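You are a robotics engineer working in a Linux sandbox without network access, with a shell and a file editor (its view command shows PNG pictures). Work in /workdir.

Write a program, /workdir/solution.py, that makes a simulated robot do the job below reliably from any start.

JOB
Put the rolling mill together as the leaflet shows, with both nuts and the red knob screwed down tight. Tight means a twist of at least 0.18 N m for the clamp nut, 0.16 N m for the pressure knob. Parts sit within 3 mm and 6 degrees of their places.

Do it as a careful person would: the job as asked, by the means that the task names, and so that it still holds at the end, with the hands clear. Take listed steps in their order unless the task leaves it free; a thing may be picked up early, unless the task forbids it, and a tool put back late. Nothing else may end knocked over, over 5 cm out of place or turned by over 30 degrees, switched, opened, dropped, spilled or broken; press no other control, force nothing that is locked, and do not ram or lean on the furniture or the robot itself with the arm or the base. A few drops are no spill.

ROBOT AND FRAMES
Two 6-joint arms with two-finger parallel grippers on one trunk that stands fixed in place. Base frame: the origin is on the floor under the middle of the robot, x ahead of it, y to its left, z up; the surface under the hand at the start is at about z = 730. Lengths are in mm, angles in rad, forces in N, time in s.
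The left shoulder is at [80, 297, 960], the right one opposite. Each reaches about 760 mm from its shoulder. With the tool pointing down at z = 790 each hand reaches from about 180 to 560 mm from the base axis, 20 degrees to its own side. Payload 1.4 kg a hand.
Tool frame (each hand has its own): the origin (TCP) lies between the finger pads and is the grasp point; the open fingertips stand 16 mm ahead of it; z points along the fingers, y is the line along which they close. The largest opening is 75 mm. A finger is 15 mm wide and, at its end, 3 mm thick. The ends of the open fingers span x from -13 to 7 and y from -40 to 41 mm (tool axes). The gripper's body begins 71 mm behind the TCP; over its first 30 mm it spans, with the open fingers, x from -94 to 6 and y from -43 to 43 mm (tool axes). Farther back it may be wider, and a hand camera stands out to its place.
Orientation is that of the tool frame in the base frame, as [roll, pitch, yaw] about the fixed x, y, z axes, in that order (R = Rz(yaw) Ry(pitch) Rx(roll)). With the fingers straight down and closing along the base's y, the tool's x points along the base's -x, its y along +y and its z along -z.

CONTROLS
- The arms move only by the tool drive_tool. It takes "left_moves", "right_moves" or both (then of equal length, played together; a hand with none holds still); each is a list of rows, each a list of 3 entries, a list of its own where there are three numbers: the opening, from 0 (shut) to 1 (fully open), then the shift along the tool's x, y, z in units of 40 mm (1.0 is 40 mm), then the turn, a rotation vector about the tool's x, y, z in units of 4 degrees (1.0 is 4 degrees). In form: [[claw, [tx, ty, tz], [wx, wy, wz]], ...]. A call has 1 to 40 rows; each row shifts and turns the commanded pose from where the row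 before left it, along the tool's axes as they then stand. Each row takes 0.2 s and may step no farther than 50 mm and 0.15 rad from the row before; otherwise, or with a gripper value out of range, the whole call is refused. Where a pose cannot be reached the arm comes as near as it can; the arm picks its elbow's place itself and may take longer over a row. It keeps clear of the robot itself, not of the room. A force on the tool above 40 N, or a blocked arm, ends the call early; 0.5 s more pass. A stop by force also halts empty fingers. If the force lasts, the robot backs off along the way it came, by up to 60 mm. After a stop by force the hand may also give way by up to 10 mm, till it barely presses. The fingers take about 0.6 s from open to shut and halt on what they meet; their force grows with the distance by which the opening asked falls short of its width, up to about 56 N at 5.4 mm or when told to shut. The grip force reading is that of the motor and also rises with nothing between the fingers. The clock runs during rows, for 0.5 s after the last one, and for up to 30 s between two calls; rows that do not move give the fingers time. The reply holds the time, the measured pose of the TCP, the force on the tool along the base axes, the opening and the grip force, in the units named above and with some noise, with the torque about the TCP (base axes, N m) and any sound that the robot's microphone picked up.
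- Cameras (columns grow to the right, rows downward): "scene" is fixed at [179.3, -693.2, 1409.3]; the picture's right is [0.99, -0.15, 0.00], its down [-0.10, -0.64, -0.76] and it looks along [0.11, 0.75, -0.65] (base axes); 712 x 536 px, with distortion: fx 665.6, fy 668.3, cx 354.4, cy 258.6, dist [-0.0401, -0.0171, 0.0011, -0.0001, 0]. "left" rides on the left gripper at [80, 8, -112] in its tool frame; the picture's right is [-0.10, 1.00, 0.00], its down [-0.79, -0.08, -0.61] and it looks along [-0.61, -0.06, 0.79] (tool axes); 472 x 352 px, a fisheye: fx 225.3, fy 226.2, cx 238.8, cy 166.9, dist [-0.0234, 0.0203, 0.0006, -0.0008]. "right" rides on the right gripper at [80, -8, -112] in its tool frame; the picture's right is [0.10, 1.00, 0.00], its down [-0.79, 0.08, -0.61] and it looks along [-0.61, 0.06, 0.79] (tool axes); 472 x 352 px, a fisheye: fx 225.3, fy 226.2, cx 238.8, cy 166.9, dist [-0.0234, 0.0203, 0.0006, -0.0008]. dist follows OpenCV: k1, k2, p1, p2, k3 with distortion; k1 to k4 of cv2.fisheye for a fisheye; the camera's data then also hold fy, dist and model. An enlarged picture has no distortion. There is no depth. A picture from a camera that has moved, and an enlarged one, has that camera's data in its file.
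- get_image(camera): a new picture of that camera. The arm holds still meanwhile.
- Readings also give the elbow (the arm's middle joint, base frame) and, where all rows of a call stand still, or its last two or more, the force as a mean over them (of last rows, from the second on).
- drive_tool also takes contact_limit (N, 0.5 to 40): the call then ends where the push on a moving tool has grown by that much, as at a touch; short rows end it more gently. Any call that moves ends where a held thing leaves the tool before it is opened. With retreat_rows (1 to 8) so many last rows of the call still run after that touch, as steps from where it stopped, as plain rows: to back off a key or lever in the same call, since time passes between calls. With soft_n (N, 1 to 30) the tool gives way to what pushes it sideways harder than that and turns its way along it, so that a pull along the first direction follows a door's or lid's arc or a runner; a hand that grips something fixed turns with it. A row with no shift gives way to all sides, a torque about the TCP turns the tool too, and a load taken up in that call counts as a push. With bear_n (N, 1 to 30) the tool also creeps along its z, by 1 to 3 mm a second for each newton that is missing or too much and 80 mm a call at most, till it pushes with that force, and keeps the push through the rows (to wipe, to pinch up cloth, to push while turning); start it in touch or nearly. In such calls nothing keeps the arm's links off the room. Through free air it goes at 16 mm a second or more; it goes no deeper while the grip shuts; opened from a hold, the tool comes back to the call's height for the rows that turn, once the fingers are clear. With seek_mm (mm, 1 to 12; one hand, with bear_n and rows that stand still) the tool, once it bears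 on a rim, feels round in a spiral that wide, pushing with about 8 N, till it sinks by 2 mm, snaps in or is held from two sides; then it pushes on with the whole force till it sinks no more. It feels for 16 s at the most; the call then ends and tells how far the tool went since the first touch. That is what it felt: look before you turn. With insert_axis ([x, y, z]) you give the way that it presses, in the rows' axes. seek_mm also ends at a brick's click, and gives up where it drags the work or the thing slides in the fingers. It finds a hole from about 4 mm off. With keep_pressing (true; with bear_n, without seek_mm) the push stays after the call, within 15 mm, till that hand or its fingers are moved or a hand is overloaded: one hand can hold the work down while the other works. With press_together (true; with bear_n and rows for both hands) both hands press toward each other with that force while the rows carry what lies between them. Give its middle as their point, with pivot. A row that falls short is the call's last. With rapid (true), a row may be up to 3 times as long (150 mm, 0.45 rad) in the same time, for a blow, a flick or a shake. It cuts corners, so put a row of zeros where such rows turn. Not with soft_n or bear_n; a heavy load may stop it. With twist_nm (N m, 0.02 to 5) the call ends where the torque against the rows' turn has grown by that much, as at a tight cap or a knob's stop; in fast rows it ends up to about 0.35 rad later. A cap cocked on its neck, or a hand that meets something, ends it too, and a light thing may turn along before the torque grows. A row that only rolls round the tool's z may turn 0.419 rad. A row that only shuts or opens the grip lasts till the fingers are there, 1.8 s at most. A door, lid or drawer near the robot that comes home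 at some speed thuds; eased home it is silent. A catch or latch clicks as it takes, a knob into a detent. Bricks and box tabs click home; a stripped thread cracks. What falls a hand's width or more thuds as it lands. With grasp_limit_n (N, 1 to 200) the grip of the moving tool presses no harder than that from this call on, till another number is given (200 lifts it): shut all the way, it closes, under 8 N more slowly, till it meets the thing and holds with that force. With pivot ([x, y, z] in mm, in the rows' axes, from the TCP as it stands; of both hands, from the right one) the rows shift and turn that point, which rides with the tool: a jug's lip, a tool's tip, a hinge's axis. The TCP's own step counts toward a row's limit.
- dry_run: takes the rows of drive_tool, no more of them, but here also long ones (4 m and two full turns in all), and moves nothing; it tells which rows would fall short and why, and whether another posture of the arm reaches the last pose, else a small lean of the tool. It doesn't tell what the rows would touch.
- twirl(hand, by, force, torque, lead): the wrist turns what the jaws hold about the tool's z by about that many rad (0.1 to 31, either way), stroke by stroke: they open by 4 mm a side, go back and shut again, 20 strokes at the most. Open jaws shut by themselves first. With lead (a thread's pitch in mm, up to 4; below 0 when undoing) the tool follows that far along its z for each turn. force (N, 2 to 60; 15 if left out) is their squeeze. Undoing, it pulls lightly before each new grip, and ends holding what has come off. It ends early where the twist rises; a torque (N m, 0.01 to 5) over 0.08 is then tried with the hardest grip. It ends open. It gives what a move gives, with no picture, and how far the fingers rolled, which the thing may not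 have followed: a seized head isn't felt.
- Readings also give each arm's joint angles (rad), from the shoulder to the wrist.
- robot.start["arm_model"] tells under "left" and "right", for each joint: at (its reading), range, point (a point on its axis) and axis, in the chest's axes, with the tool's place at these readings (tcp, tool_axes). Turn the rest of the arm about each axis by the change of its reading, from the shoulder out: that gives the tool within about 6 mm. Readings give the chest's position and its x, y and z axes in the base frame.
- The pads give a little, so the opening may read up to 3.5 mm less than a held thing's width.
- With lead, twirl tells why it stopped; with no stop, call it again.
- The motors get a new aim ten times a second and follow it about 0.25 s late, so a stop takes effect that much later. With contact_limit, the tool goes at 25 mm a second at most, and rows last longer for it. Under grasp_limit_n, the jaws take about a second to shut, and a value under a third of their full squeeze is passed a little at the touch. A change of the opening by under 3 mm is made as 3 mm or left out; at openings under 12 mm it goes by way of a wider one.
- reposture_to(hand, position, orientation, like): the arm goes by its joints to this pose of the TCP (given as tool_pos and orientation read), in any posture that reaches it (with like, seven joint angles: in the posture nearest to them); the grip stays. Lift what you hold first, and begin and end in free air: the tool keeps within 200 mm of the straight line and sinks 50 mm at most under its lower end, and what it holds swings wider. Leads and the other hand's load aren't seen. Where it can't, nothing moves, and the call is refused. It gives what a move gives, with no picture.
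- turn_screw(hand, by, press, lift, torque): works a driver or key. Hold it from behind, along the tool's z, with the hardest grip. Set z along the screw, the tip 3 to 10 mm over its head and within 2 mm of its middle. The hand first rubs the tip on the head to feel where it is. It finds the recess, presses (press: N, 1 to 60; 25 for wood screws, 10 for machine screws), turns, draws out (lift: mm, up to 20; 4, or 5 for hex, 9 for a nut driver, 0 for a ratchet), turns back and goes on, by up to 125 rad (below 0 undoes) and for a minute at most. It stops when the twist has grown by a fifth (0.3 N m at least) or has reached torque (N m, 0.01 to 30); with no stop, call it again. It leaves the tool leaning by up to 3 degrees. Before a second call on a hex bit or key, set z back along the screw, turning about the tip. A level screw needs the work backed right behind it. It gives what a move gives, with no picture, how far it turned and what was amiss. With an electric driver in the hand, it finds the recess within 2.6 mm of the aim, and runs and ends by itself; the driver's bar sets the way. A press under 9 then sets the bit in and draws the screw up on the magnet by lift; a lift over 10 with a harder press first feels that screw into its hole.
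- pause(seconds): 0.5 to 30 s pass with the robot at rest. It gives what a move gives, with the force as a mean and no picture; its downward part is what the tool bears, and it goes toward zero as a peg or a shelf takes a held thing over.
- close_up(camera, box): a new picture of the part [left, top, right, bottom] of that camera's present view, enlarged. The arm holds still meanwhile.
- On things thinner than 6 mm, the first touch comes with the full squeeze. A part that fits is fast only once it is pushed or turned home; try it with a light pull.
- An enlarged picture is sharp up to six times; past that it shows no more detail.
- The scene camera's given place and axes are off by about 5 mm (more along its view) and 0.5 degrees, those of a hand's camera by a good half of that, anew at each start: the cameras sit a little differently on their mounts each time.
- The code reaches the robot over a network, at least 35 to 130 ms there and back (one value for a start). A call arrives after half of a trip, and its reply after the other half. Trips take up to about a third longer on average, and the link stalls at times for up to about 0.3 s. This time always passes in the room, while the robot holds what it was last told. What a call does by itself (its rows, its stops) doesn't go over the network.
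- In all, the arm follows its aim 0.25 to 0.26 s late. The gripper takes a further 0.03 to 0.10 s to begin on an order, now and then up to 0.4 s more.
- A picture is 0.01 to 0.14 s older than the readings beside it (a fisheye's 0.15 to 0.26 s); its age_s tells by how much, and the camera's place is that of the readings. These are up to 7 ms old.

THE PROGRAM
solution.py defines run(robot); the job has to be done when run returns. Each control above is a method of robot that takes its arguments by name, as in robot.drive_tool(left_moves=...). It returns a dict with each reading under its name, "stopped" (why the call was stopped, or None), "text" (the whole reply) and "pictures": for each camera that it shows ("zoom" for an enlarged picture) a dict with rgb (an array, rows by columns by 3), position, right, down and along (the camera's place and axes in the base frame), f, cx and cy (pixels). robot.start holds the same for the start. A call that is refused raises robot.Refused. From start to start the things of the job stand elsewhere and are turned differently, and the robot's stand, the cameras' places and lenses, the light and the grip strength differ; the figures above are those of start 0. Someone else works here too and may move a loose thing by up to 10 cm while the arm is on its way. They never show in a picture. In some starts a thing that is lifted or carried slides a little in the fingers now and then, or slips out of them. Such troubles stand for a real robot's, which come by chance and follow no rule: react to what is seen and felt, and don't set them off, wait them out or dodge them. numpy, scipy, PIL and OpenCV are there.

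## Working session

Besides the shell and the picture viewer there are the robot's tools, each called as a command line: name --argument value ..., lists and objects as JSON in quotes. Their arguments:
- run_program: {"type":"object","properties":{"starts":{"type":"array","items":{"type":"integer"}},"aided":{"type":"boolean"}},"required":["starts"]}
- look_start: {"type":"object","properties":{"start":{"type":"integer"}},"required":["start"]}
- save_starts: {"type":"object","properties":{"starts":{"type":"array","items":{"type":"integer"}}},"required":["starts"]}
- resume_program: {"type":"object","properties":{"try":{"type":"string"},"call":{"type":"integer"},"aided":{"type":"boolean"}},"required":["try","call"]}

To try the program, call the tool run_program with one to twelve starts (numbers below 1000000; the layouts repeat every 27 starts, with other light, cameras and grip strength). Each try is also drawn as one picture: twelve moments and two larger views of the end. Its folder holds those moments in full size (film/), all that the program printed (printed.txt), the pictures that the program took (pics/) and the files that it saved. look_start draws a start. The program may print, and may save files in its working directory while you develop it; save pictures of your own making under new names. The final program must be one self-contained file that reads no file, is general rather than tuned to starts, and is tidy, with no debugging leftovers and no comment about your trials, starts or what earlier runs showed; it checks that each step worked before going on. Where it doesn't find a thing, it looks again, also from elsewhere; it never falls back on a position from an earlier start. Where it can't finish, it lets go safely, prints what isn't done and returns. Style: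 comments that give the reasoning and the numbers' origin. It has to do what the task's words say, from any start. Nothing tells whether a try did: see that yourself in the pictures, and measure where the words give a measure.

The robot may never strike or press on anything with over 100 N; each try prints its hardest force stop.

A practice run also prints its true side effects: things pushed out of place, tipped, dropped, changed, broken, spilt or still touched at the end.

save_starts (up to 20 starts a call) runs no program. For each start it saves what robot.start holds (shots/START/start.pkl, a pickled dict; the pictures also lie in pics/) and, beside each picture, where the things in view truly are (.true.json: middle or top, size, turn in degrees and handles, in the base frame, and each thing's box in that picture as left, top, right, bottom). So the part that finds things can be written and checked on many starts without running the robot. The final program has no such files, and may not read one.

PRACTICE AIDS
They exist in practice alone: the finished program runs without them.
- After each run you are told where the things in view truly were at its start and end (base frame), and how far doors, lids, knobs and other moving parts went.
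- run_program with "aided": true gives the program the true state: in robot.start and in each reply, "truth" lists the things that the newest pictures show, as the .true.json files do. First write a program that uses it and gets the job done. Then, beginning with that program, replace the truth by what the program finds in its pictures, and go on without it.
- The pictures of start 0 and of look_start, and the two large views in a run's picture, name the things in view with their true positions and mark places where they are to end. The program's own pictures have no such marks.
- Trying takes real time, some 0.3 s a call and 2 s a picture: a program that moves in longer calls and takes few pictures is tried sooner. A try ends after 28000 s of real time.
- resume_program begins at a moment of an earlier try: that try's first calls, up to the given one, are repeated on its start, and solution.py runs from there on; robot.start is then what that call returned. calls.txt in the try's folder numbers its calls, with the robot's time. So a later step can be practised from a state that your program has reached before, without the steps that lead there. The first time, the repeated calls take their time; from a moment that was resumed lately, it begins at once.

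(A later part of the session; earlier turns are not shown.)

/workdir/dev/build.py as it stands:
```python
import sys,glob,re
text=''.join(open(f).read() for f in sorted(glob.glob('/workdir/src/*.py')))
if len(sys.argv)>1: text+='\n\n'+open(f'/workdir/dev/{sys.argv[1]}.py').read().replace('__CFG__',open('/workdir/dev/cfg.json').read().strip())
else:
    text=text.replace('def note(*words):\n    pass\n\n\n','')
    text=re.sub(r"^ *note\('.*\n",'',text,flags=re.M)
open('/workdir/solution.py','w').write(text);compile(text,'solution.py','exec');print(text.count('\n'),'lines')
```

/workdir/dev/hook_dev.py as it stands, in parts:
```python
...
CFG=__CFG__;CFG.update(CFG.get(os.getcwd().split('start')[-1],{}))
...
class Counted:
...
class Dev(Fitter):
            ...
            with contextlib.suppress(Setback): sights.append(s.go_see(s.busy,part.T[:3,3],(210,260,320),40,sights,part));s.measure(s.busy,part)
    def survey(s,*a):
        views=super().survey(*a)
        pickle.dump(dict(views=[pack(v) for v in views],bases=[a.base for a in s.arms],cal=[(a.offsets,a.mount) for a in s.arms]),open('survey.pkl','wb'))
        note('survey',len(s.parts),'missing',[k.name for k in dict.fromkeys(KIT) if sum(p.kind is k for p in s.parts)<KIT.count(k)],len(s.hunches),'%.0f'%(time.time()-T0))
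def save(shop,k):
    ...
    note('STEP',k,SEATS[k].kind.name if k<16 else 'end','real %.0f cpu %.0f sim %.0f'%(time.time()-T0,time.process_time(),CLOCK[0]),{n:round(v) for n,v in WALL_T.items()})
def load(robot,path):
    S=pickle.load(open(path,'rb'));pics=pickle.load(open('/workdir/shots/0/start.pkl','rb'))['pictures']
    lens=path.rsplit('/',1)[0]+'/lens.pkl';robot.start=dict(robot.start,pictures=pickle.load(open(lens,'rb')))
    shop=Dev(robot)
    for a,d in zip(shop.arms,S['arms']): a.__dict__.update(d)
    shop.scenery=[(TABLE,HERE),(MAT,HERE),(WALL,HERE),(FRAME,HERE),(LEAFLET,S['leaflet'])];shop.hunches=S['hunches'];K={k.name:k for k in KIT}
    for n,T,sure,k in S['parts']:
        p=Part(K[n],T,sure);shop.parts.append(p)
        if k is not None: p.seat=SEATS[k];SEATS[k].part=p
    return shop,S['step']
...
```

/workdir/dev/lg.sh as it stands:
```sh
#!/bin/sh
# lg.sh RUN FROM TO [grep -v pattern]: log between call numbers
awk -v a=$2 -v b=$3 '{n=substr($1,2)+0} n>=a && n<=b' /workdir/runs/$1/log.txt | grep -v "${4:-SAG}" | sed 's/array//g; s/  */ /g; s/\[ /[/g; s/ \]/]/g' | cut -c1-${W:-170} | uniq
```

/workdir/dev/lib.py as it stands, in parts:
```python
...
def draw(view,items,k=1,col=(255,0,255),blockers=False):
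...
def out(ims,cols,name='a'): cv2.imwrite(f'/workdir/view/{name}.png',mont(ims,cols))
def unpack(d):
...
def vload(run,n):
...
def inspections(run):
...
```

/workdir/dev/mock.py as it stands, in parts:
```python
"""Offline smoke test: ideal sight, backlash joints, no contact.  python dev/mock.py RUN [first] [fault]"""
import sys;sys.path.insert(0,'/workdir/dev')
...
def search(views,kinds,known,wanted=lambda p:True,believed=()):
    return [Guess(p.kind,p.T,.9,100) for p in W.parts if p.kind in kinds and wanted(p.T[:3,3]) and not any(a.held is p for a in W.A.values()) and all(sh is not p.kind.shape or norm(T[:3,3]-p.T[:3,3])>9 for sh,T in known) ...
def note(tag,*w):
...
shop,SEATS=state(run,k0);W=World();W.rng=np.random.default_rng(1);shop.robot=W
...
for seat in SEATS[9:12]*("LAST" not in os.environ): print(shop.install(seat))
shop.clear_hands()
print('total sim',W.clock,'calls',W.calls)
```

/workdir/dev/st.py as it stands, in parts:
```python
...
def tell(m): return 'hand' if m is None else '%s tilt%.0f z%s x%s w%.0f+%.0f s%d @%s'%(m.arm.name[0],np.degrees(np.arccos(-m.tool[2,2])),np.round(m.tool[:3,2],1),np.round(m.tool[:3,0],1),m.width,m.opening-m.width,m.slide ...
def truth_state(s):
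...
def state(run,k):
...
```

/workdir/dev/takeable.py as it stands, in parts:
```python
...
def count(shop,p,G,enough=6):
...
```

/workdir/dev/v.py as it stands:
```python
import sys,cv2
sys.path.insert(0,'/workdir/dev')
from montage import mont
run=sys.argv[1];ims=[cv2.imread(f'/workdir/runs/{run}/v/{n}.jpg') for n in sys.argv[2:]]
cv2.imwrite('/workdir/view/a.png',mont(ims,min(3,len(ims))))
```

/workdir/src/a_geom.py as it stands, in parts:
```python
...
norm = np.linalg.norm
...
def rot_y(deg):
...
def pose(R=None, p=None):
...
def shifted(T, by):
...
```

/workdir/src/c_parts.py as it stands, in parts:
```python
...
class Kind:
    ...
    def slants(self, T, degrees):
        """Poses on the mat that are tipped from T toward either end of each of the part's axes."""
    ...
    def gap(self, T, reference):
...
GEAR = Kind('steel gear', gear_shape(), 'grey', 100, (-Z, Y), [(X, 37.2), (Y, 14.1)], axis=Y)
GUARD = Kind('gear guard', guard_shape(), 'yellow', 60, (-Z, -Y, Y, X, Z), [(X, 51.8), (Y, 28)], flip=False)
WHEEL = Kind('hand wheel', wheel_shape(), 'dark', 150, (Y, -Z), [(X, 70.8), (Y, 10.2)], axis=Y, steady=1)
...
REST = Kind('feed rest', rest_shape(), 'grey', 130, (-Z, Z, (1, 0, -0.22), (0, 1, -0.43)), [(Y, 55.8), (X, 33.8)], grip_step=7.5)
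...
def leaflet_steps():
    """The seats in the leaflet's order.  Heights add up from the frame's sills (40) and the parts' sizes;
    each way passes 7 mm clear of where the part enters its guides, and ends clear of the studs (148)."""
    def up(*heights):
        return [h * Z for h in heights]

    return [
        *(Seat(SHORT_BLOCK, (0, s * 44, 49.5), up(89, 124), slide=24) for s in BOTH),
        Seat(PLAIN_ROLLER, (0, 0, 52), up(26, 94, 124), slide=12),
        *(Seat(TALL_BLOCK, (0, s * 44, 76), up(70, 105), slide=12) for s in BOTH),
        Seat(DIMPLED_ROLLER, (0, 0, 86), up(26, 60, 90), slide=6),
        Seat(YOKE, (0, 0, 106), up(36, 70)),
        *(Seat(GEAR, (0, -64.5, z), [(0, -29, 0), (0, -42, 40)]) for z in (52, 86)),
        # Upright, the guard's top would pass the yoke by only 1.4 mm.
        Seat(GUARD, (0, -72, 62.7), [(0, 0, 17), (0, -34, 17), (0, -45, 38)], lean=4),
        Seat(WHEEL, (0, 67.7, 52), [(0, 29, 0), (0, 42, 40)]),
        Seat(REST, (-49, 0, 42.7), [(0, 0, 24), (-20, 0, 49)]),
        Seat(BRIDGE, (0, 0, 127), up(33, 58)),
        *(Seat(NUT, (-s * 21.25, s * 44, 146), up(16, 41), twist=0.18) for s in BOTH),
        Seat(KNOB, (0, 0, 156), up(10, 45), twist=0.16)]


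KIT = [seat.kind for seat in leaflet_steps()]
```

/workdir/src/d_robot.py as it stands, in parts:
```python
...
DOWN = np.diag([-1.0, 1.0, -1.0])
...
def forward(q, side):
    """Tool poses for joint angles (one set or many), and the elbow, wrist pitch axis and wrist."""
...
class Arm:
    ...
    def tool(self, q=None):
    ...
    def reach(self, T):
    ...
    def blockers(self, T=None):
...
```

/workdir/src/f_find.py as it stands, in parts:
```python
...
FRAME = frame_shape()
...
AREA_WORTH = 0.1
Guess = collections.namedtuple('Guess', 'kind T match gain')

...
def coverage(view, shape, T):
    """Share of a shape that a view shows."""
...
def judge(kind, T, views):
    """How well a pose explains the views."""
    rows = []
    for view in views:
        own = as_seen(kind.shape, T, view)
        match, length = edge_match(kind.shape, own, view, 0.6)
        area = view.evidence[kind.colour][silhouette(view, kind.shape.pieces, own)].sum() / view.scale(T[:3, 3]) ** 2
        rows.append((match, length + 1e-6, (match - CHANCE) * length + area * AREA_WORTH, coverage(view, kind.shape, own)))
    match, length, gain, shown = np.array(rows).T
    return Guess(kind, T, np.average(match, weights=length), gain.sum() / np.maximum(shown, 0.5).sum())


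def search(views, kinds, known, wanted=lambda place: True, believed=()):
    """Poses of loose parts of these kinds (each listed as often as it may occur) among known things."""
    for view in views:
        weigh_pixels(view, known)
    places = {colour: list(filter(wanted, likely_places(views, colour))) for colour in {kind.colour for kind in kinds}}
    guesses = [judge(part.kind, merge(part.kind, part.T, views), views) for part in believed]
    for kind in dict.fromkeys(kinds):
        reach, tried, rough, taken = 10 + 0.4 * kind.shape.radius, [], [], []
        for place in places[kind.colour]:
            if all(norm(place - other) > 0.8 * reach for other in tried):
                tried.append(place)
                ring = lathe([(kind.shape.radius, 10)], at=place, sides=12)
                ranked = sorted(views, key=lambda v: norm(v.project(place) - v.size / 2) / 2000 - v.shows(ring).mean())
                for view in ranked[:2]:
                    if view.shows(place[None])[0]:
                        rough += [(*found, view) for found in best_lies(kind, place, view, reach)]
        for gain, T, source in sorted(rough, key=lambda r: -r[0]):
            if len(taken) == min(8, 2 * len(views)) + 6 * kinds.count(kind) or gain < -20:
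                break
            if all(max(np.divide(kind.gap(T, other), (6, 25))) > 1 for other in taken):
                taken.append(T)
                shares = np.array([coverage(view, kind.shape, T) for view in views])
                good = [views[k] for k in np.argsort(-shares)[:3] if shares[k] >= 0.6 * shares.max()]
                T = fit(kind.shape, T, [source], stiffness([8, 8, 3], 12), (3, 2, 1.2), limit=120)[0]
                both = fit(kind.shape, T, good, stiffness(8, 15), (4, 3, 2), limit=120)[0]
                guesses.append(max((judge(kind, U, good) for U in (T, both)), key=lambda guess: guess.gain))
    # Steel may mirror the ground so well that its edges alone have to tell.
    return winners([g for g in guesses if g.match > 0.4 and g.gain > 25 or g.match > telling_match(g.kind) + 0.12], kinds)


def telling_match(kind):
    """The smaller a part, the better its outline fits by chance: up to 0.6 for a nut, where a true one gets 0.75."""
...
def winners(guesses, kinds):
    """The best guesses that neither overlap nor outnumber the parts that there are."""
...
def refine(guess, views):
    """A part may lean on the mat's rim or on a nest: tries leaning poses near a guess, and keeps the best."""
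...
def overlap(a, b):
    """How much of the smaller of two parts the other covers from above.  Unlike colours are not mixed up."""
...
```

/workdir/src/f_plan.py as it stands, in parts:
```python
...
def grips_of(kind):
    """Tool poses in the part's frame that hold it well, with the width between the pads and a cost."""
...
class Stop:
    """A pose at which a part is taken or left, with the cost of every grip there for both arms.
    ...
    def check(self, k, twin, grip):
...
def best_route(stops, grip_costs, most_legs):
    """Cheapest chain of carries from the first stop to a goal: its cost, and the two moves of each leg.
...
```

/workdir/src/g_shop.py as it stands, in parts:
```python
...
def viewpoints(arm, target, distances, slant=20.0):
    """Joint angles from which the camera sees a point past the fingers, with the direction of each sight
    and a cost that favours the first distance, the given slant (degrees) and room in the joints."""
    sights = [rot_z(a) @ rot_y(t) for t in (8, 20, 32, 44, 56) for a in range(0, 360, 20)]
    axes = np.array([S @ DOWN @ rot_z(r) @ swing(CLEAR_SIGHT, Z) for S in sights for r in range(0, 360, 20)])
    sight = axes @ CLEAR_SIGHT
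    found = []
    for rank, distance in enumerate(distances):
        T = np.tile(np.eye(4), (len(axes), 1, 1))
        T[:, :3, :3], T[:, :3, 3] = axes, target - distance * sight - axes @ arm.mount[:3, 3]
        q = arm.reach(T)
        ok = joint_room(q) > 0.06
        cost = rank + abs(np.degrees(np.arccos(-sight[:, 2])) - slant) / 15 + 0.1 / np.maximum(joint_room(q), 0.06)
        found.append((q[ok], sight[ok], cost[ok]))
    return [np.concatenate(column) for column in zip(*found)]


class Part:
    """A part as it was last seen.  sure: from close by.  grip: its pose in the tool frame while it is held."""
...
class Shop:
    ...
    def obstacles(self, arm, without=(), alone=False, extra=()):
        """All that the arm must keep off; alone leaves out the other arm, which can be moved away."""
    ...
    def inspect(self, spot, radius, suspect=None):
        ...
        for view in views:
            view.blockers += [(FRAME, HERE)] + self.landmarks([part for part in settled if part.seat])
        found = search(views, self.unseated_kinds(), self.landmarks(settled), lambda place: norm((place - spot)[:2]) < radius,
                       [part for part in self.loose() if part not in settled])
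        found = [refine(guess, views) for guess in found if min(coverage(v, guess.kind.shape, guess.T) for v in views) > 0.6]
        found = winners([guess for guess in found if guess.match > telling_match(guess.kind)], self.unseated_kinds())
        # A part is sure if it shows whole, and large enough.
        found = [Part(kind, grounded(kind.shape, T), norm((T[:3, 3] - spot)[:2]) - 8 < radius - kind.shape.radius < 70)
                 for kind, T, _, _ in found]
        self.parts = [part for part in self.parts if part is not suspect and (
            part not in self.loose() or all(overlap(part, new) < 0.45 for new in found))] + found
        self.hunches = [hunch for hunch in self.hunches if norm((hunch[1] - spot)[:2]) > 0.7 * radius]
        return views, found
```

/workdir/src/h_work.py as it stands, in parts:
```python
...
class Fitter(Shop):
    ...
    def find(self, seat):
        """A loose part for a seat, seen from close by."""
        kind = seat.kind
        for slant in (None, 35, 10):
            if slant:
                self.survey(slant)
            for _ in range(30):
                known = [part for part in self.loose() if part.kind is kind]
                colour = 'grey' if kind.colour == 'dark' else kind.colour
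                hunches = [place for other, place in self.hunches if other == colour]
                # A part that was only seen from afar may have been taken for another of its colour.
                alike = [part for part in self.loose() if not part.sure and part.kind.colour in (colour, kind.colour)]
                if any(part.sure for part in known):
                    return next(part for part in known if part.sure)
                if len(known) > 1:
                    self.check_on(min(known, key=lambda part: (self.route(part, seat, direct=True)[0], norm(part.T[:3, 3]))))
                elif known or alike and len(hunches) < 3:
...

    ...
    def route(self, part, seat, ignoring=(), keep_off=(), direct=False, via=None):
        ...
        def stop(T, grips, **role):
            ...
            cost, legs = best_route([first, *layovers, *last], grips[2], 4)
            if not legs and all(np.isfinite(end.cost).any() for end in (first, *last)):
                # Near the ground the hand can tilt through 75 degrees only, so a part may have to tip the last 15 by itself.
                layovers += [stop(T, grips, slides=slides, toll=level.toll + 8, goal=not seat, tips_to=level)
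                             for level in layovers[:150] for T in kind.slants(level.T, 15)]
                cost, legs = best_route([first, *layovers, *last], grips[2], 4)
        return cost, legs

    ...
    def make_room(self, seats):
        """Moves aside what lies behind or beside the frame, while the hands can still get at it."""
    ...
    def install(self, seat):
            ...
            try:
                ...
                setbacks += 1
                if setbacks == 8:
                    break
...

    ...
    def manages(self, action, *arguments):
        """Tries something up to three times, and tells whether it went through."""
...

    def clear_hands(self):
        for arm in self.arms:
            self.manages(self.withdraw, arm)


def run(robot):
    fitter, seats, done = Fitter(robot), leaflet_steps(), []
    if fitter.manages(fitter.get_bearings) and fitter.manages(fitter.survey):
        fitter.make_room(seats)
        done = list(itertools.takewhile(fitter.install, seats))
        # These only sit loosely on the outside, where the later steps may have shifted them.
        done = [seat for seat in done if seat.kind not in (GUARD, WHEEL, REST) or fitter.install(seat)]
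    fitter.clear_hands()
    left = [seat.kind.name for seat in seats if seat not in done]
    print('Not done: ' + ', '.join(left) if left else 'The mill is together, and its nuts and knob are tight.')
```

```bash
cd /workdir && sed -i 's/Seat(REST, (-49, 0, 42.7), \[(0, 0, 24), (-20, 0, 49)\])/Seat(REST, (-49, 0, 42.7), [(0, 0, 24), (-20, 0, 49)], slide=12)/' src/c_parts.py && cd dev && cat > t.py <<'E'
from why2 import *
for L,d in (('22',0),('22',[10,0,0]),('22',[10,0,8]),('030_start49',0),('030_start55',0),('6',[10,0,8])):
    shop,seats=state(L,0);shop.parts=[]
    for a in shop.arms: a.base=a.usual_base=shifted(a.base,d)
    print(L,d,[(a.tool(q)[:3,3]-forward(q,a.side)[0][:3,3]).round() for a in shop.arms for q in [a.reach(pose(rot_y(-20)@DOWN,[-49,0,80]))]])
    for k,seat in enumerate(seats[:12]):
        if k in(0,1,2,11):
            G=grips_of(seat.kind);obs=[shop.obstacles(a,alone=True) for a in shop.arms]
            st=Stop(seat.kind,seat.T,shop.arms,obs,G,[],seat=seat,goal=True);idx=np.argwhere(np.isfinite(st.cost))
            for key in idx: st.check(*key)
            ok=sorted([(st.cost[key]+G[2][key[2]],m) for key,m in st.moves.items() if m],key=lambda o:o[0]);print('  ',k,len(ok),*[('%.1f '%c+tell(m)) for c,m in ok[:1]])
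        p=Part(seat.kind,seat.T);p.seat=seat;seat.part=p;shop.parts.append(p)
E
OMP_NUM_THREADS=1 timeout 570 python t.py | sed 's/array//g;s/  */ /g'
```

```text
22 0 [([-351., -34., -739.]), ([-351., -34., -739.])]
 0 52 3.1 r tilt60 z[ 0.9 0. -0.5] x[-0.5 0. -0.9] w24+16 s0 @[ -5. -44. 61.]
 1 17 3.3 l tilt0 z[ 0. 0. -1.] x[-1. 0. -0.] w24+16 s6 @[-2. 44. 64.]
 2 11 4.2 l tilt33 z[ 0.5 -0.3 -0.8] x[ 0.1 1. -0.2] w34+16 s12 @[-1. 5. 54.]
 11 6 4.7 l tilt23 z[ 0.4 0. -0.9] x[-0.9 0. -0.4] w56+16 s12 @[-66. 0. 75.]
22 [10, 0, 0] [([-341., -34., -739.]), ([-341., -34., -739.])]
 0 32 4.0 r tilt30 z[ 0.5 0. -0.9] x[-0.9 0. -0.5] w24+16 s12 @[ -4. -44. 61.]
 1 21 3.3 l tilt0 z[ 0. 0. -1.] x[-1. 0. -0.] w24+16 s6 @[-2. 44. 64.]
 2 11 4.2 l tilt33 z[ 0.5 -0.3 -0.8] x[ 0.1 1. -0.2] w34+16 s12 @[-1. 5. 54.]
 11 6 4.7 l tilt23 z[ 0.4 0. -0.9] x[-0.9 0. -0.4] w56+16 s12 @[-66. 0. 75.]
22 [10, 0, 8] [([-341., -34., -731.]), ([-341., -34., -731.])]
 0 32 4.0 r tilt30 z[ 0.5 0. -0.9] x[-0.9 0. -0.5] w24+16 s12 @[ -4. -44. 61.]
 1 25 3.2 l tilt0 z[ 0. 0. -1.] x[-1. 0. -0.] w24+16 s6 @[-2. 44. 64.]
 2 11 4.2 l tilt33 z[ 0.5 -0.3 -0.8] x[ 0.1 1. -0.2] w34+16 s12 @[-1. 5. 54.]
 11 4 6.3 l tilt23 z[ 0.4 0. -0.9] x[-0.9 0. -0.4] w56+16 s12 @[-66. 0. 75.]
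030_start49 0 [([-355., -38., -740.]), ([-356., -22., -736.])]
 0 59 3.1 r tilt60 z[ 0.9 0. -0.5] x[-0.5 0. -0.9] w24+16 s0 @[ -5. -44. 61.]
 1 19 3.4 l tilt0 z[ 0. 0. -1.] x[-1. 0. -0.] w24+16 s6 @[-2. 44. 64.]
 2 11 4.2 l tilt33 z[ 0.5 -0.3 -0.8] x[ 0.1 1. -0.2] w34+16 s12 @[-1. 5. 54.]
 11 8 4.5 r tilt23 z[ 0.4 0. -0.9] x[-0.9 0. -0.4] w56+16 s0 @[-66. 0. 75.]
030_start55 0 [([-351., -76., -743.]), ([-351., -86., -741.])]
 0 51 3.1 r tilt60 z[ 0.9 0. -0.5] x[-0.5 0. -0.9] w24+16 s0 @[ -5. -44. 61.]
 1 33 3.2 l tilt0 z[ 0. 0. -1.] x[-1. 0. -0.] w24+16 s6 @[-2. 44. 64.]
 2 11 4.3 l tilt33 z[ 0.5 -0.3 -0.8] x[ 0.1 1. -0.2] w34+16 s12 @[-1. 5. 54.]
 11 22 3.2 r tilt8 z[ 0.1 0. -1. ] x[1. 0. 0.1] w56+16 s0 @[-51. 0. 79.]
6 [10, 0, 8] [([-341., -134., -731.]), ([-341., -134., -731.])]
 0 36 4.0 l tilt30 z[ 0.5 0. -0.9] x[-0.9 0. -0.5] w24+16 s12 @[ -4. -44. 61.]
 1 33 3.2 l tilt0 z[ 0. 0. -1.] x[-1. 0. -0.] w24+16 s6 @[-2. 44. 64.]
 2 11 4.3 l tilt33 z[ 0.5 -0.3 -0.8] x[ 0.1 1. -0.2] w34+16 s12 @[-1. 5. 54.]
 11 22 3.2 r tilt0 z[-0. 0. -1.] x[ 1. -0. -0.] w56+16 s0 @[-49. -0. 64.]
```

```bash
cd /workdir && python - <<'E'
def sub(f,a,b,n=1):
    s=open(f).read();assert s.count(a)==n,(f,a,s.count(a));open(f,'w').write(s.replace(a,b))
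sub('src/h_work.py','''            if not legs and all(np.isfinite(end.cost).any() for end in (first, *last)):
                # Near the ground the hand can tilt through 75 degrees only, so a part may have to tip the last 15 by itself.
                layovers += [stop(T, grips, slides=slides, toll=level.toll + 8, goal=not seat, tips_to=level)
                             for level in layovers[:150] for T in kind.slants(level.T, 15)]
                cost, legs = best_route([first, *layovers, *last], grips[2], 4)
''','''            # Near the ground the hand can tilt through 75 degrees only, so a part may have to tip the last bit by itself.
            for degrees in (15, 28):
                if not legs and all(np.isfinite(end.cost).any() for end in (first, *last)):
                    slanted = [stop(T, grips, slides=slides, toll=level.toll + 8, goal=not seat, tips_to=level)
                               for level in layovers[:150] for T in kind.slants(level.T, degrees)]
                    cost, legs = best_route([first, *layovers, *slanted, *last], grips[2], 4)
''')
sub('src/h_work.py','''def run(robot):
    fitter, seats, done = Fitter(robot), leaflet_steps(), []
    if fitter.manages(fitter.get_bearings) and fitter.manages(fitter.survey):
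        fitter.make_room(seats)
        done = list(itertools.takewhile(fitter.install, seats))
        # These only sit loosely on the outside, where the later steps may have shifted them.
        done = [seat for seat in done if seat.kind not in (GUARD, WHEEL, REST) or fitter.install(seat)]
    fitter.clear_hands()
''','''    def assemble(self, seats):
        """Goes through the leaflet's steps until one fails, and returns the seats that were seen to be filled."""
        # Some parts sit loosely, where later steps may shift them: look again before they are covered, and at the end.
        again = {GUARD: (GEAR,), None: (GUARD, WHEEL, REST)}
        done = set()
        for step in [*seats, None]:
            for seat in [seat for seat in seats if seat.kind in again.get(step and step.kind, ()) or seat is step]:
                done.discard(seat)
                if not self.install(seat):
                    return done
                done.add(seat)
        return done


def run(robot):
    fitter, seats, done = Fitter(robot), leaflet_steps(), ()
    if fitter.manages(fitter.get_bearings) and fitter.manages(fitter.survey):
        fitter.make_room(seats)
        done = fitter.assemble(seats)
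    for arm in fitter.arms:
        fitter.manages(fitter.withdraw, arm)
''')
sub('src/h_work.py','''    def clear_hands(self):
        for arm in self.arms:
            self.manages(self.withdraw, arm)


''','')
sub('src/h_work.py','''        for _ in range(30):
            try:
                if seat.part is None:''','''        for _ in range(45):
            try:
                if seat.part is None:''')
sub('src/h_work.py','if setbacks == 8:','if setbacks == 12:')
s=open('dev/hook_dev.py').read()
s=s[:s.index('def load(robot,path)')]+'''SEATS=leaflet_steps();leaflet_steps=lambda:SEATS
_run=run;Fitter=Dev
def run(robot):
  try:
    _run(Counted(robot));note('FINISHED',CLOCK[0],time.time()-T0)
  except Exception: traceback.print_exc(file=sys.stdout)
'''
s=s.replace('''    def survey(s,*a):''','''    def make_room(s,seats): save(s,-1);super().make_room(seats)
    def install(s,seat):
        k=SEATS.index(seat)
        if k>CFG.get('last',15): return False
        if k in CFG.get('skip',[]): return True
        if not seat.part: save(s,k)
        ok=super().install(seat)
        if not ok: print('FAILED',k);CFG['skip']=CFG.get('skip',[])+[k]
        return ok or not(any(a.held for a in s.arms) or k<7 or k==12 or CFG.get('strict'))
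    def survey(s,*a):''')
open('dev/hook_dev.py','w').write(s)
sub('dev/mock.py','shop.clear_hands()','for a in shop.arms: shop.manages(shop.withdraw,a)')
E
grep -n " jam \|STEP 1 \|STEP 2 " runs/030_start41/log.txt | cut -c1-90; dev/lg.sh 030_start41 150 260 "SAG\|fit\|near\|inspect" | cut -c1-62 | sed -n 1,70p | paste - - | cut -c1-130
```

```text
53:c124 STEP 1 short bearing block real 462 cpu 90 sim 336 {'drive_tool': 262, 'close_up':
82:c156 jam [ 2.5  1.5 60.4  0.5 -1.4  0.7]
91:c166 jam [ 1.6  0.6 60.3  0.  -1.3  0.4]
108:c180 jam [ 1.5  1.  60.2  0.6 -1.3  0.9]
117:c190 jam [ 1.3  0.9 60.5 -0.1 -1.5  0.6]
136:c210 STEP 2 plain roller real 986 cpu 102 sim 572 {'drive_tool': 739, 'close_up': 95}
c150 bearing #47 0.74 928.39 [-0.4 0.2 -0.1 0. -0. -0.]	c150 lined up [0.8 -0.9 0.1 -0.1 0.8 0.3] [0.2 -1.2 -3.5 2.9 0
c151 advance 17.00 [1. 1. 6.6 0.2 -0.2 0.4]	c153 advance 17.00 [0.7 0.1 6.3 -0.2 -0.8 0.3]
c155 advance 17.00 [1.9 0.9 6. 0.4 -0.9 0.5]	c156 advance 17.00 [2.3 1.3 5.7 0.5 -1.4 0.7]
c156 jam [2.5 1.5 60.4 0.5 -1.4 0.7]	c160 bearing #49 0.76 1043.70 [1. 1.1 -0. -0. 0. 0.1]
c160 lined up [-0.5 -0.1 0.4 0.1 -0.4 0.2] [0. -0.7 -4.5 4.7 -	c161 advance 17.00 [2.7 -1.1 8.4 -0.4 -1. 0.2]
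c163 advance 17.00 [3.1 -2.3 8.5 -1. -1.3 0.1]	c165 advance 17.00 [-0.1 -1.2 6.5 -0.2 -1. 0.1]
c166 advance 17.00 [1.4 0.5 5.7 0. -1.3 0.4]	c166 jam [1.6 0.6 60.3 0. -1.3 0.4]
c170 bearing #51 0.74 878.18 [-0.1 -0.8 0.2 -0. 0. -0.1]	c170 lined up [1.6 -0.2 2.2 -0.3 -0.5 0.2] [0.1 -0.6 -2.6 4.8 
c173 bearing #53 0.75 884.32 [0.2 0.8 -0.2 0. -0. 0.]	c173 lined up [2.5 -1.1 2.9 -0.2 -0.5 0.] [-0.6 -0.3 -1.6 6.7 
c176 bearing #55 0.74 885.37 [-0.5 -0.7 0. 0. 0.1 -0.]	c176 lined up [1.2 -0.2 0.9 -0.1 -0.3 0.3] [-0.4 -0.7 -0.5 7.4
c177 advance 17.00 [0.7 2. 5.5 0.3 -0.4 0.4]	c178 advance 17.00 [1.3 1.5 5.5 0.2 -0.8 0.5]
c179 advance 17.00 [1.9 2. 5.6 0.3 -1. 0.8]	c180 advance 17.00 [1.9 2. 5.1 0.6 -1.3 0.9]
c180 jam [1.5 1. 60.2 0.6 -1.3 0.9]	c184 bearing #57 0.72 1104.24 [0.8 0.4 -0.2 -0.1 0. -0.1]
c184 lined up [-0.8 -0.5 -1.7 0.3 0.1 -0.1] [-0.1 -2.1 -0. 7.4	c185 advance 17.00 [0.5 0.4 8.3 -0.1 -0.5 0.2]
c187 advance 17.00 [0.1 -0.4 8.3 -0.3 -0.7 0.4]	c189 advance 17.00 [0.5 -0.5 8.3 -0.2 -0.6 0.2]
c190 advance 17.00 [0.4 -0.5 7.8 -0.1 -1.5 0.6]	c190 jam [1.3 0.9 60.5 -0.1 -1.5 0.6]
c194 bearing #59 0.76 1030.27 [-0.1 -0.3 0.1 0.1 -0. -0.2]	c194 lined up [-0.4 0.9 0.3 -0.2 -0.2 0.2] [-0.1 -1.3 -0.8 7.8
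c195 advance 17.00 [-0.3 1.1 6.4 0.2 0. 0.2]	c197 advance 17.00 [-0. 1.5 6.2 0.3 -0.5 0.5]
c199 advance 17.00 [-0.1 1.3 4.7 -0.1 -0.5 0.8]	c200 advance 17.00 [0. 1. -8.5 0.1 0.1 0.8]
c201 advance 52.00 [0.4 2.1 8.7 0.1 -0.6 0.7]	c202 advance 52.00 [0.4 1.2 0.8 0.1 -0.2 0.7]
c203 advance 71.29 [-0. 1.3 5.1 0.3 -0.2 0.6]	c204 advance 71.29 [0.7 1.3 -1.9 0.1 0. 0.6]
c206 bearing #61 0.74 1355.41 [1.2 0.4 0.1 0.1 0. -0.3]	c206 end [0.2 0.9 -2. -0. 0. 1.]
c209 bearing #62 0.70 1263.81 [-1.4 -1.2 -0.5 0. 0.3 -0.1]	c210 measure 0.86 130.96 [-0.2 0.1 -0.5 -0.2 -0.1 -0.5] -1.67
c210 STEP 2 plain roller real 986 cpu 102 sim 572 {'drive_tool	c214 found [-108. 227. 17.] 97.78 [('plain roller', ([-112., 2
c214 route plain roller l tilt17 x[0. 1. -0.3] w34+22 s0 @[-11	c223 width 33.50 34
c225 REPLY drive_tool stopped in row 6 (left hand): the held t	c225 SETBACK the left arm was stopped: stopped in row 6 (left 
c228 REPLY reposture_to None []	c232 found [-81. 217. 17.] 97.78 [('plain roller', ([-110., 22
c232 route plain roller l tilt15 x[-0. 1. 0.3] w34+22 s0 @[-11	c243 width 33.50 34
c250 lined up [1.4 -0.3 1.7 0.2 -0.6 -0.] [-0. 0.5 -4.4 0.6 -1	c251 advance 9.70 [1.5 -0.3 3.3 0.1 -0.7 -0.]
c252 advance 9.70 [1.7 -0.9 0.6 0.1 -0.7 -0.]	c256 route plain roller l tilt15 x[0.5 0.8 -0.3] w34+22 s0 @[-
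```

```bash
cd /workdir && grep "^c1[2-4][0-9] route" runs/030_start41/log.txt | sed 's/  */ /g'; python dev/v.py 030_start41 46 47 56 57 58 60
```

```text
c128 route short bearing block l tilt46 x[-0.2 -0.7 -0.7] w24+22 s0 @[ 4. 304. 20.] > l tilt45 x[-0.7 0. -0.7] w24+16 s18 @[-16. 44. 59.]
```

View /workdir/view/a.png

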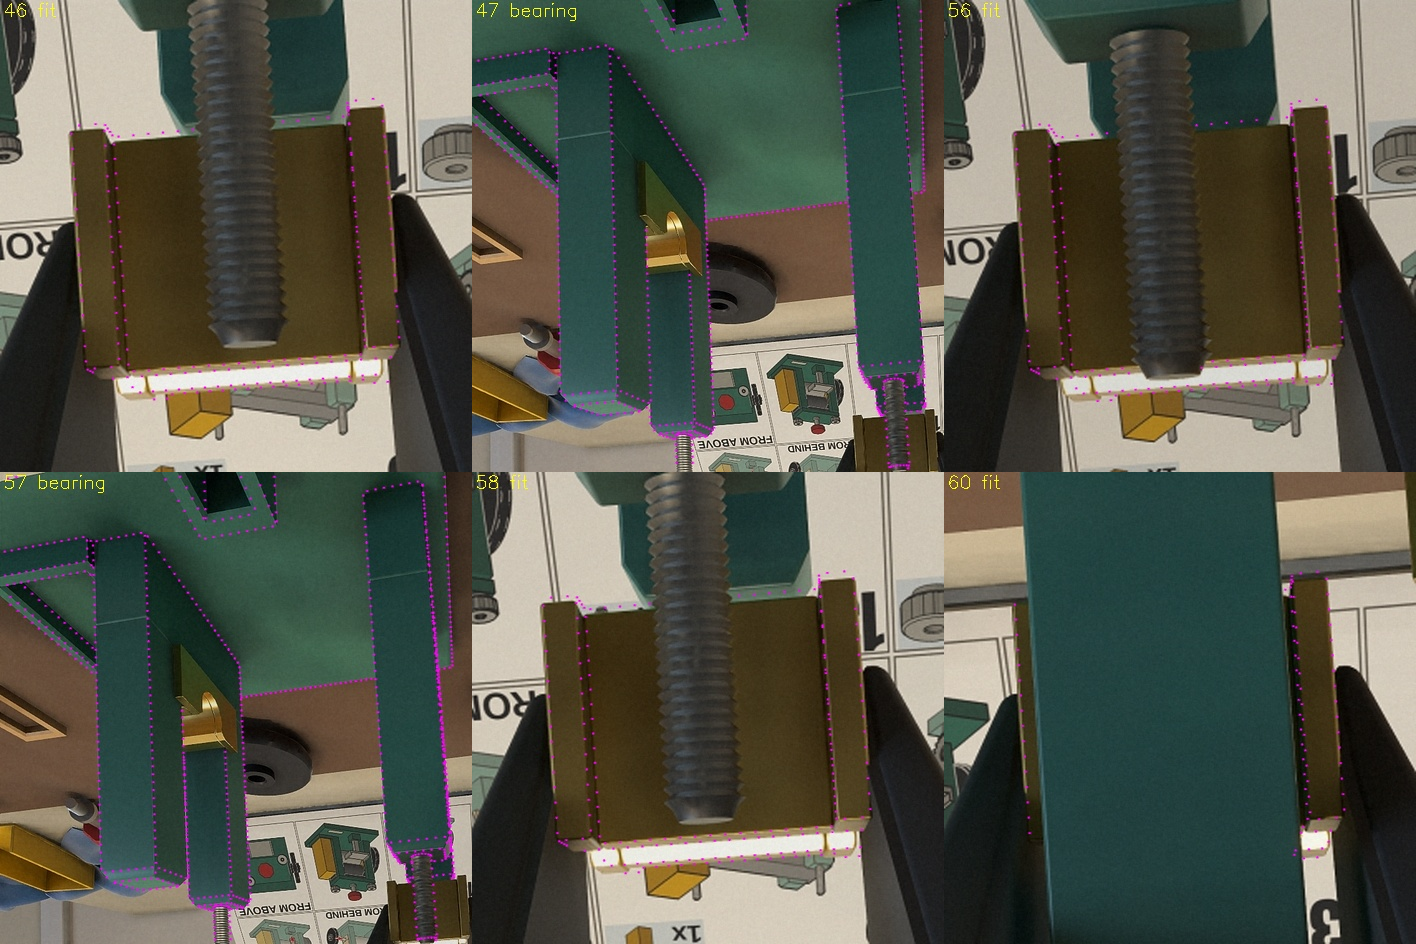

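```bash
cd /workdir && cat dev/mockall.sh; (Q=1 OMP_NUM_THREADS=1 timeout 570 python dev/mock.py 030_start49 > dev/o1.txt 2>&1 & Q=1 OMP_NUM_THREADS=1 timeout 570 python dev/mock.py 14 > dev/o2.txt 2>&1; wait); for f in o1 o2; do sed 's/[a-z ]* ok cpu//' dev/$f.txt | cut -c1-200 | tr '\n' ';'; echo; done
```

```text
mkdir -p /workdir/mock; cd /workdir
echo "$@" | tr ' ' '\n' | xargs -P ${P:-2} -I{} sh -c 'OMP_NUM_THREADS=1 nice timeout 1500 python dev/mock.py {} > mock/{}.txt 2>&1'
room 0;0 4 sim 60;1 13 sim 92;2 26 sim 96;3 11 sim 50;4 5 sim 53;the fingers did not close squarely on the dimpled roller;5 34 sim 94;6 2 sim 51;7 22 sim 58;8 67 sim 97;no gear guard was found;no gear guard was found;no gear guard was found;no gear guard was found;no gear guard was found;no gear guard was found;no gear guard was found;no gear guard was found;no gear guard was found;no gear guard was found;no gear guard was found;no gear guard was found;9 gear guard FAILED cpu 46 sim 1760;Traceback (most recent call last):;  File "/workdir/dev/mock.py", line 85, in <module>;    p=min((p for p in shop.loose() if p.kind is seat.kind),key=lambda p:not p.sure);w=min(W.parts,key=lambda w:norm(w.T-p.T));w.T=p.T=seat.T;p.seat=seat;seat.part=p;ValueError: min() iterable argument is empty;
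room 0;0 2 sim 54;1 1 sim 56;2 2 sim 61;3 7 sim 58;4 1 sim 57;5 14 sim 98;6 3 sim 53;7 111 sim 140;8 13 sim 50;9 57 sim 169;10 9 sim 113;11 8 sim 44;12 1 sim 50;   arc right 136 29.999999999999993;13 16 sim 242;   arc left 152 29.999999999999993;14 9 sim 234;   arc right 120 29.999999999999993;15 37 sim 314;True;True;True;total sim 1816.400000000197 calls 977;
```

```bash
cd /workdir/dev && cat > insp.py <<'E'
"""insp.py RUN..: replay saved inspections with the present code"""
from lib import *
import os
for run in sys.argv[1:]:
    for i,(ns,spot,r) in enumerate(inspections(run)):
        if i>int(os.environ.get('N',30)): break
        V=[vload(run,n) for n in ns];views=[v for v,_ in V];old=[n for n,_ in V[0][1]]
        known=[b for b in views[0].blockers[3:] if b[0] is not FRAME];kinds=list(KIT)
        for sh,T in known:
            k=next((k for k in kinds if k.shape is sh),None)
            if k: kinds.remove(k)
        found=search(views,kinds,known,lambda place: norm((place - spot)[:2]) < r)
        found=[refine(g,views) for g in found if min(coverage(v, g.kind.shape, g.T) for v in views) > 0.6]
        found=winners([g for g in found if g.match>telling_match(g.kind)],kinds)
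        new=[g.kind.name for g in found];d=[round(max(g.kind.gap(g.T,T)),1) for g in found for n,T in V[0][1] if n==g.kind.name]
        if sorted(new)!=sorted(old) or any(x>3 for x in d): print(run,ns,r,old,[(g.kind.name,round(g.match,2),round(g.gain)) for g in found],d,flush=True)
E
(N=22 OMP_NUM_THREADS=1 timeout 570 python insp.py 030_start42 029_start7 > o1.txt 2>&1 & OMP_NUM_THREADS=1 timeout 570 python insp.py 030_start49 030_start41 > o2.txt 2>&1; wait); cat o1.txt o2.txt | sed 's/np.float64//g' | cut -c1-220
```

```text
030_start42 [131, 132] 86.71 ['dimpled roller'] [('dimpled roller', (0.74), 473)] [(3.5)]
030_start42 [258, 259] 53.53 [] [('hand wheel', (0.77), 761)] []
030_start42 [260, 261] 145.53 [] [('hand wheel', (0.71), 734)] []
029_start7 [137, 138] 86.71 ['dimpled roller'] [('dimpled roller', (0.83), 489)] [(4.1)]
029_start7 [140, 141] 86.71 ['dimpled roller'] [] []
029_start7 [167, 168] 78.77 ['pressure yoke'] [('pressure yoke', (0.89), 704)] [(3.6)]
029_start7 [235, 236] 76.63 ['gear guard'] [('gear guard', (0.7), 450)] [180.0]
030_start49 [47, 48] 133.58 ['tall bearing block', 'short bearing block'] [('plain roller', (0.74), 549), ('tall bearing block', (0.7), 316), ('short bearing block', (0.67), 248)] [(1.9), (1.3)]
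030_start49 [124, 125] 86.71 ['dimpled roller'] [('dimpled roller', (0.73), 501)] [(3.5)]
030_start49 [132, 133] 86.71 ['dimpled roller'] [('dimpled roller', (0.66), 466)] [(3.4)]
030_start49 [134, 135] 86.71 ['dimpled roller'] [('dimpled roller', (0.8), 455)] [(3.6)]
030_start49 [165, 166] 78.77 ['bridge plate', 'pressure yoke'] [('bridge plate', (0.91), 860), ('pressure yoke', (0.8), 604)] [(0.0), (3.3)]
030_start49 [260, 261] 53.53 [] [('hand wheel', (0.71), 715)] []
030_start41 [70, 71] 97.78 ['plain roller', 'dimpled roller'] [('plain roller', (0.71), 504), ('dimpled roller', (0.75), 367), ('tall bearing block', (0.75), 307)] [(170.0), (170.2)]
030_start41 [83, 84] 97.78 ['plain roller', 'tall bearing block', 'steel gear'] [('plain roller', (0.71), 570), ('tall bearing block', (0.81), 375), ('steel gear', (0.68), 269)] [(3.5), (3.0), (0.9)]
030_start41 [173, 174] 78.77 ['bridge plate', 'pressure yoke', 'steel gear', 'clamp nut'] [('bridge plate', (0.88), 877), ('pressure yoke', (0.8), 644), ('steel gear', (0.74), 236), ('clamp nut', (0.77), 136)] [(0.0), (3
```

```bash
cd /workdir/dev && cat > t.py <<'E'
from lib import *
import lib
ims=[]
W=winners
def spy(g,k):
    for x in sorted(g,key=lambda x:-x.gain):
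        if 'roller' in x.kind.name and x.gain>150: print('   ',x.kind.name,x.T[:3,3].round(),x.T[:3,1].round(1),round(x.match,2),round(x.gain))
    return W(g,k)
lib.winners=spy
for run,n in (('029_start7',140),('030_start41',70)):
    ns,spot,r=next(x for x in inspections(run) if x[0][0]==n)
    V=[vload(run,n) for n in ns];views=[v for v,_ in V]
    known=[b for b in views[0].blockers[3:] if b[0] is not FRAME];kinds=list(KIT)
    for sh,T in known:
        k=next((k for k in kinds if k.shape is sh),None)
        if k: kinds.remove(k)
    print(run,spot,[(n,T[:3,3].round()) for n,T in V[0][1]])
    found=search(views,kinds,known,lambda place: norm((place - spot)[:2]) < r)
    print([(g.kind.name,[round(coverage(v,g.kind.shape,g.T),2) for v in views]) for g in found])
    ims+=[cv2.resize(draw(v,[(g.kind.shape,g.T) for g in found]),(354,354)) for v in views]
    ims+=[cv2.resize(cv2.cvtColor(np.clip(128+90*v.evidence['dark'],0,255).astype(np.uint8),cv2.COLOR_GRAY2BGR),(354,354)) for v in views]
out(ims,4)
E
OMP_NUM_THREADS=1 python t.py | sed 's/np.float64//g; s/array//g; s/  */ /g' | uniq | cut -c1-200
```

```text
029_start7 [ 40. 425. 17.] [('dimpled roller', ([-32., 453., 17.]))]
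 dimpled roller [-31. 457. 9.] [0.9 0.3 0.1] 0.46 364
 dimpled roller [-23. 458. 8.] [ 0.9 0.4 -0. ] 0.51 361
 dimpled roller [-36. 454. 6.] [-0.9 -0.4 -0.1] 0.51 331
[('pressure yoke', [(0.61), (0.52)])]
030_start41 [-81. 217. 17.] [('plain roller', ([-110., 222., 17.])), ('dimpled roller', ([ 56., 187., 17.]))]
 plain roller [ 56. 188. 16.] [-0.9 0.5 0. ] 0.72 493
 dimpled roller [ 55. 187. 17.] [ 0.9 -0.5 -0. ] 0.7 490
 plain roller [-110. 223. 18.] [0. 1. 0.] 0.72 475
 dimpled roller [ 63. 182. 17.] [-0.9 0.5 0. ] 0.61 418
 plain roller [ 63. 183. 17.] [-0.9 0.5 0. ] 0.58 407
 plain roller [ 57. 191. 14.] [-0.9 0.5 0.1] 0.57 379
 dimpled roller [-110. 223. 18.] [-0. -1. -0.] 0.74 362
 dimpled roller [-110. 223. 18.] [ 0. 1. -0.] 0.7 337
 plain roller [-111. 223. 18.] [-0. -1. 0.] 0.5 332
 dimpled roller [ 53. 187. 18.] [ 0.9 -0.4 0. ] 0.41 309
 dimpled roller [-111. 213. 22.] [-0. -1. 0.] 0.54 246
 dimpled roller [-112. 223. 17.] [0.1 1. 0. ] 0.49 219
 plain roller [-115. 234. 9.] [-0. 1. 0.1] 0.42 218
 dimpled roller [-111. 219. 14.] [0. 1. 0.1] 0.43 194
 dimpled roller [-115. 233. 17.] [-0. -1. 0.] 0.42 157
[('plain roller', [(0.68), (0.61)]), ('dimpled roller', [(1.0), (1.0)]), ('tall bearing block', [(0.97), (0.78)])]
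```

View /workdir/view/a.png

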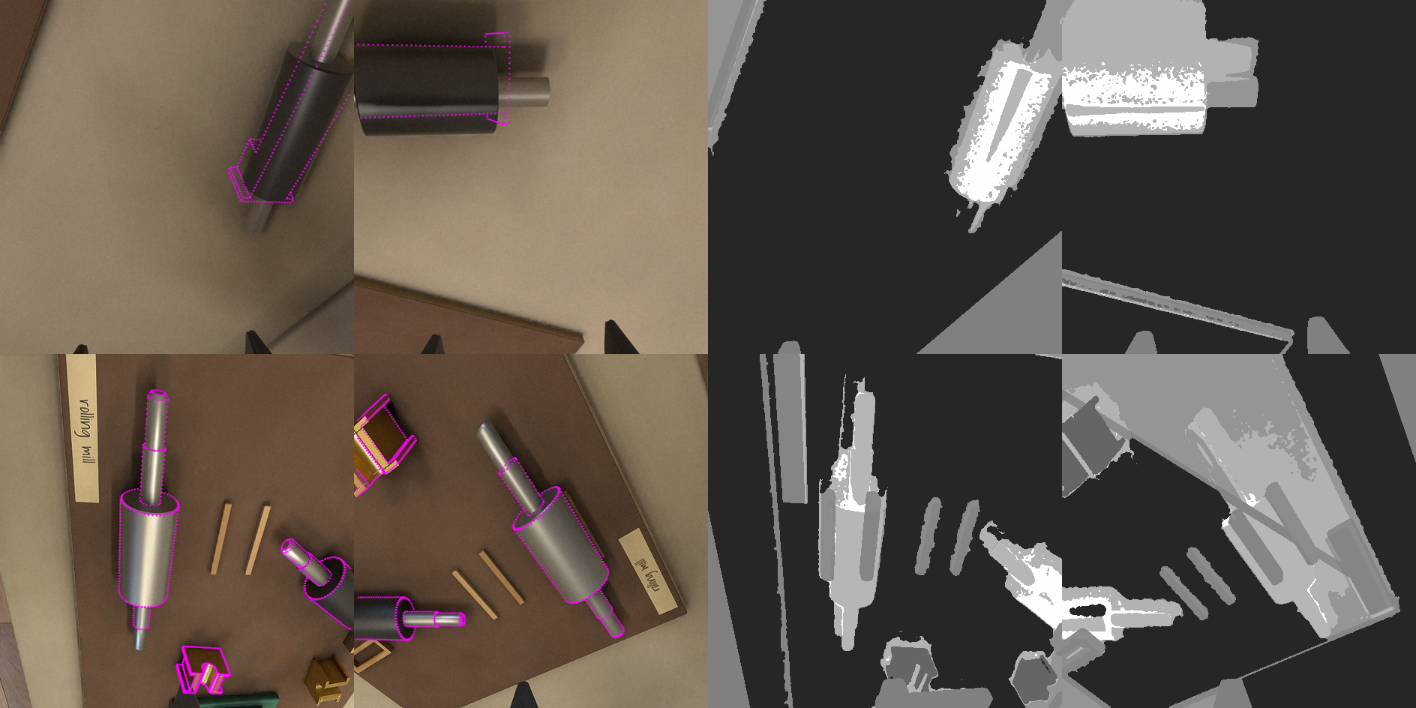

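```bash
cd /workdir && python - <<'E'
def sub(f,a,b,n=1):
    s=open(f).read();assert s.count(a)==n,(f,a,s.count(a));open(f,'w').write(s.replace(a,b))
sub('src/f_find.py',"Guess = collections.namedtuple('Guess', 'kind T match gain')","# It is plain if some view shows it whole and its edges fit far better than by chance.\nGuess = collections.namedtuple('Guess', 'kind T match gain plain')")
sub('src/f_find.py','''    return Guess(kind, T, np.average(match, weights=length), gain.sum() / np.maximum(shown, 0.5).sum())
''','''    match = np.average(match, weights=length)
    return Guess(kind, T, match, gain.sum() / np.maximum(shown, 0.5).sum(), shown.max() > 0.85 and match > telling_match(kind) + 0.12)
''')
sub('src/f_find.py','[g for g in guesses if g.match > 0.4 and g.gain > 25 or g.match > telling_match(g.kind) + 0.12]','[guess for guess in guesses if guess.match > 0.4 and guess.gain > 25 or guess.plain]')
sub('src/f_find.py','''    found = []
    for guess in sorted(guesses, key=lambda guess: -guess.gain):
''','''    found, ranked = [], sorted(guesses, key=lambda guess: -guess.gain)
    # What is seen plainly comes first, so that it does not lose its name to something that is half out of sight.
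    plain = [guess for k, guess in enumerate(ranked) if guess.plain and all(overlap(guess, other) < 0.45 for other in ranked[:k])]
    for guess in plain + ranked:
''')
sub('src/g_shop.py','for kind, T, _, _ in found]','for kind, T, *_ in found]')
sub('dev/mock.py','Guess(p.kind,p.T,.9,100)','Guess(p.kind,p.T,.9,100,True)')
E
cd dev; cat > surv.py <<'E'
"""surv.py RUN..: replay surveys"""
from st import *
for run in sys.argv[1:]:
    S=pickle.load(open(f'/workdir/runs/{run}/survey.pkl','rb'));views=[unpack(d) for d in S['views']];shop,_=state(run,0);tr,_=truth_state(int(run.split('start')[1])%27)
    t=time.time();found=search(views,list(KIT),[shop.scenery[-1]])
    near=lambda a,B:any(b.kind is a.kind and norm(a.T[:3,3]-b.T[:3,3])<25 for b in B)
    print(run,'%.0fs'%(time.time()-t),len(found),len(tr.parts),'missed',[(p.kind.name,p.T[:2,3].round()) for p in tr.parts if not near(p,found)],'extra',[(g.kind.name,g.T[:2,3].round(),round(g.match,2),round(g.gain)) for g in found if not near(g,tr.parts)],flush=True)
E
(OMP_NUM_THREADS=1 timeout 570 python surv.py 030_start42 029_start7 029_start12 029_start18 > o1.txt 2>&1 & OMP_NUM_THREADS=1 timeout 570 python surv.py 030_start49 030_start41 030_start55 025_start5 > o2.txt 2>&1; wait); cat o1.txt o2.txt | sed 's/np.float64//g; s/array//g; s/  */ /g' | cut -c1-330
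```

```text
030_start42 24s 5 16 missed [('short bearing block', ([-38., 348.])), ('short bearing block', ([86., 2.])), ('tall bearing block', ([ 24., 122.])), ('tall bearing block', ([ 79., 153.])), ('plain roller', ([-124., 86.])), ('dimpled roller', ([-101., 271.])), ('pressure yoke', ([-129., -192.])), ('bridge plate', ([ -35., -247.]))
029_start7 35s 16 16 missed [] extra []
029_start12 27s 7 16 missed [('short bearing block', ([ 35., 283.])), ('short bearing block', ([134., 173.])), ('tall bearing block', ([126., 100.])), ('tall bearing block', ([118., 240.])), ('plain roller', ([-108., 223.])), ('dimpled roller', ([ 90., 384.])), ('pressure yoke', ([-108., -128.])), ('steel gear', ([94., 11.])), (
029_start18 34s 15 16 missed [('steel gear', ([196., 153.]))] extra []
030_start49 42s 15 16 missed [('gear guard', ([ 215., -187.]))] extra []
030_start41 37s 14 16 missed [('clamp nut', ([ 163., -180.])), ('pressure knob', ([ 161., -228.]))] extra []
030_start55 36s 16 16 missed [] extra []
025_start5 32s 16 16 missed [] extra []
```

```bash
cd /workdir && Q=1 LAST=2 OMP_NUM_THREADS=1 timeout 500 python dev/mock.py 26 | tr '\n' ';'; python dev/build.py hook_dev && python -c "
import ast;ast.parse(open('solution.py').read())
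import solution as s;print(s.Fitter,s.leaflet_steps() is s.SEATS)"; tail -8 solution.py
```

```text
room 52.600000000000186;0 short bearing block ok cpu 3 sim 57;1 short bearing block ok cpu 2 sim 59;2 plain roller ok cpu 4 sim 58;total sim 234.39999999999586 calls 124;2520 lines
<class 'solution.Dev'> True
    pickle.dump(dict(arms=A,leaflet=shop.scenery[-1][1],hunches=shop.hunches,step=k,parts=[(p.kind.name,p.T,p.sure,None if p.seat is None else SEATS.index(p.seat)) for p in shop.parts]),open(f'state{k}.pkl','wb'))
    note('STEP',k,SEATS[k].kind.name if k<16 else 'end','real %.0f cpu %.0f sim %.0f'%(time.time()-T0,time.process_time(),CLOCK[0]),{n:round(v) for n,v in WALL_T.items()})
SEATS=leaflet_steps();leaflet_steps=lambda:SEATS
_run=run;Fitter=Dev
def run(robot):
  try:
    _run(Counted(robot));note('FINISHED',CLOCK[0],time.time()-T0)
  except Exception: traceback.print_exc(file=sys.stdout)
```

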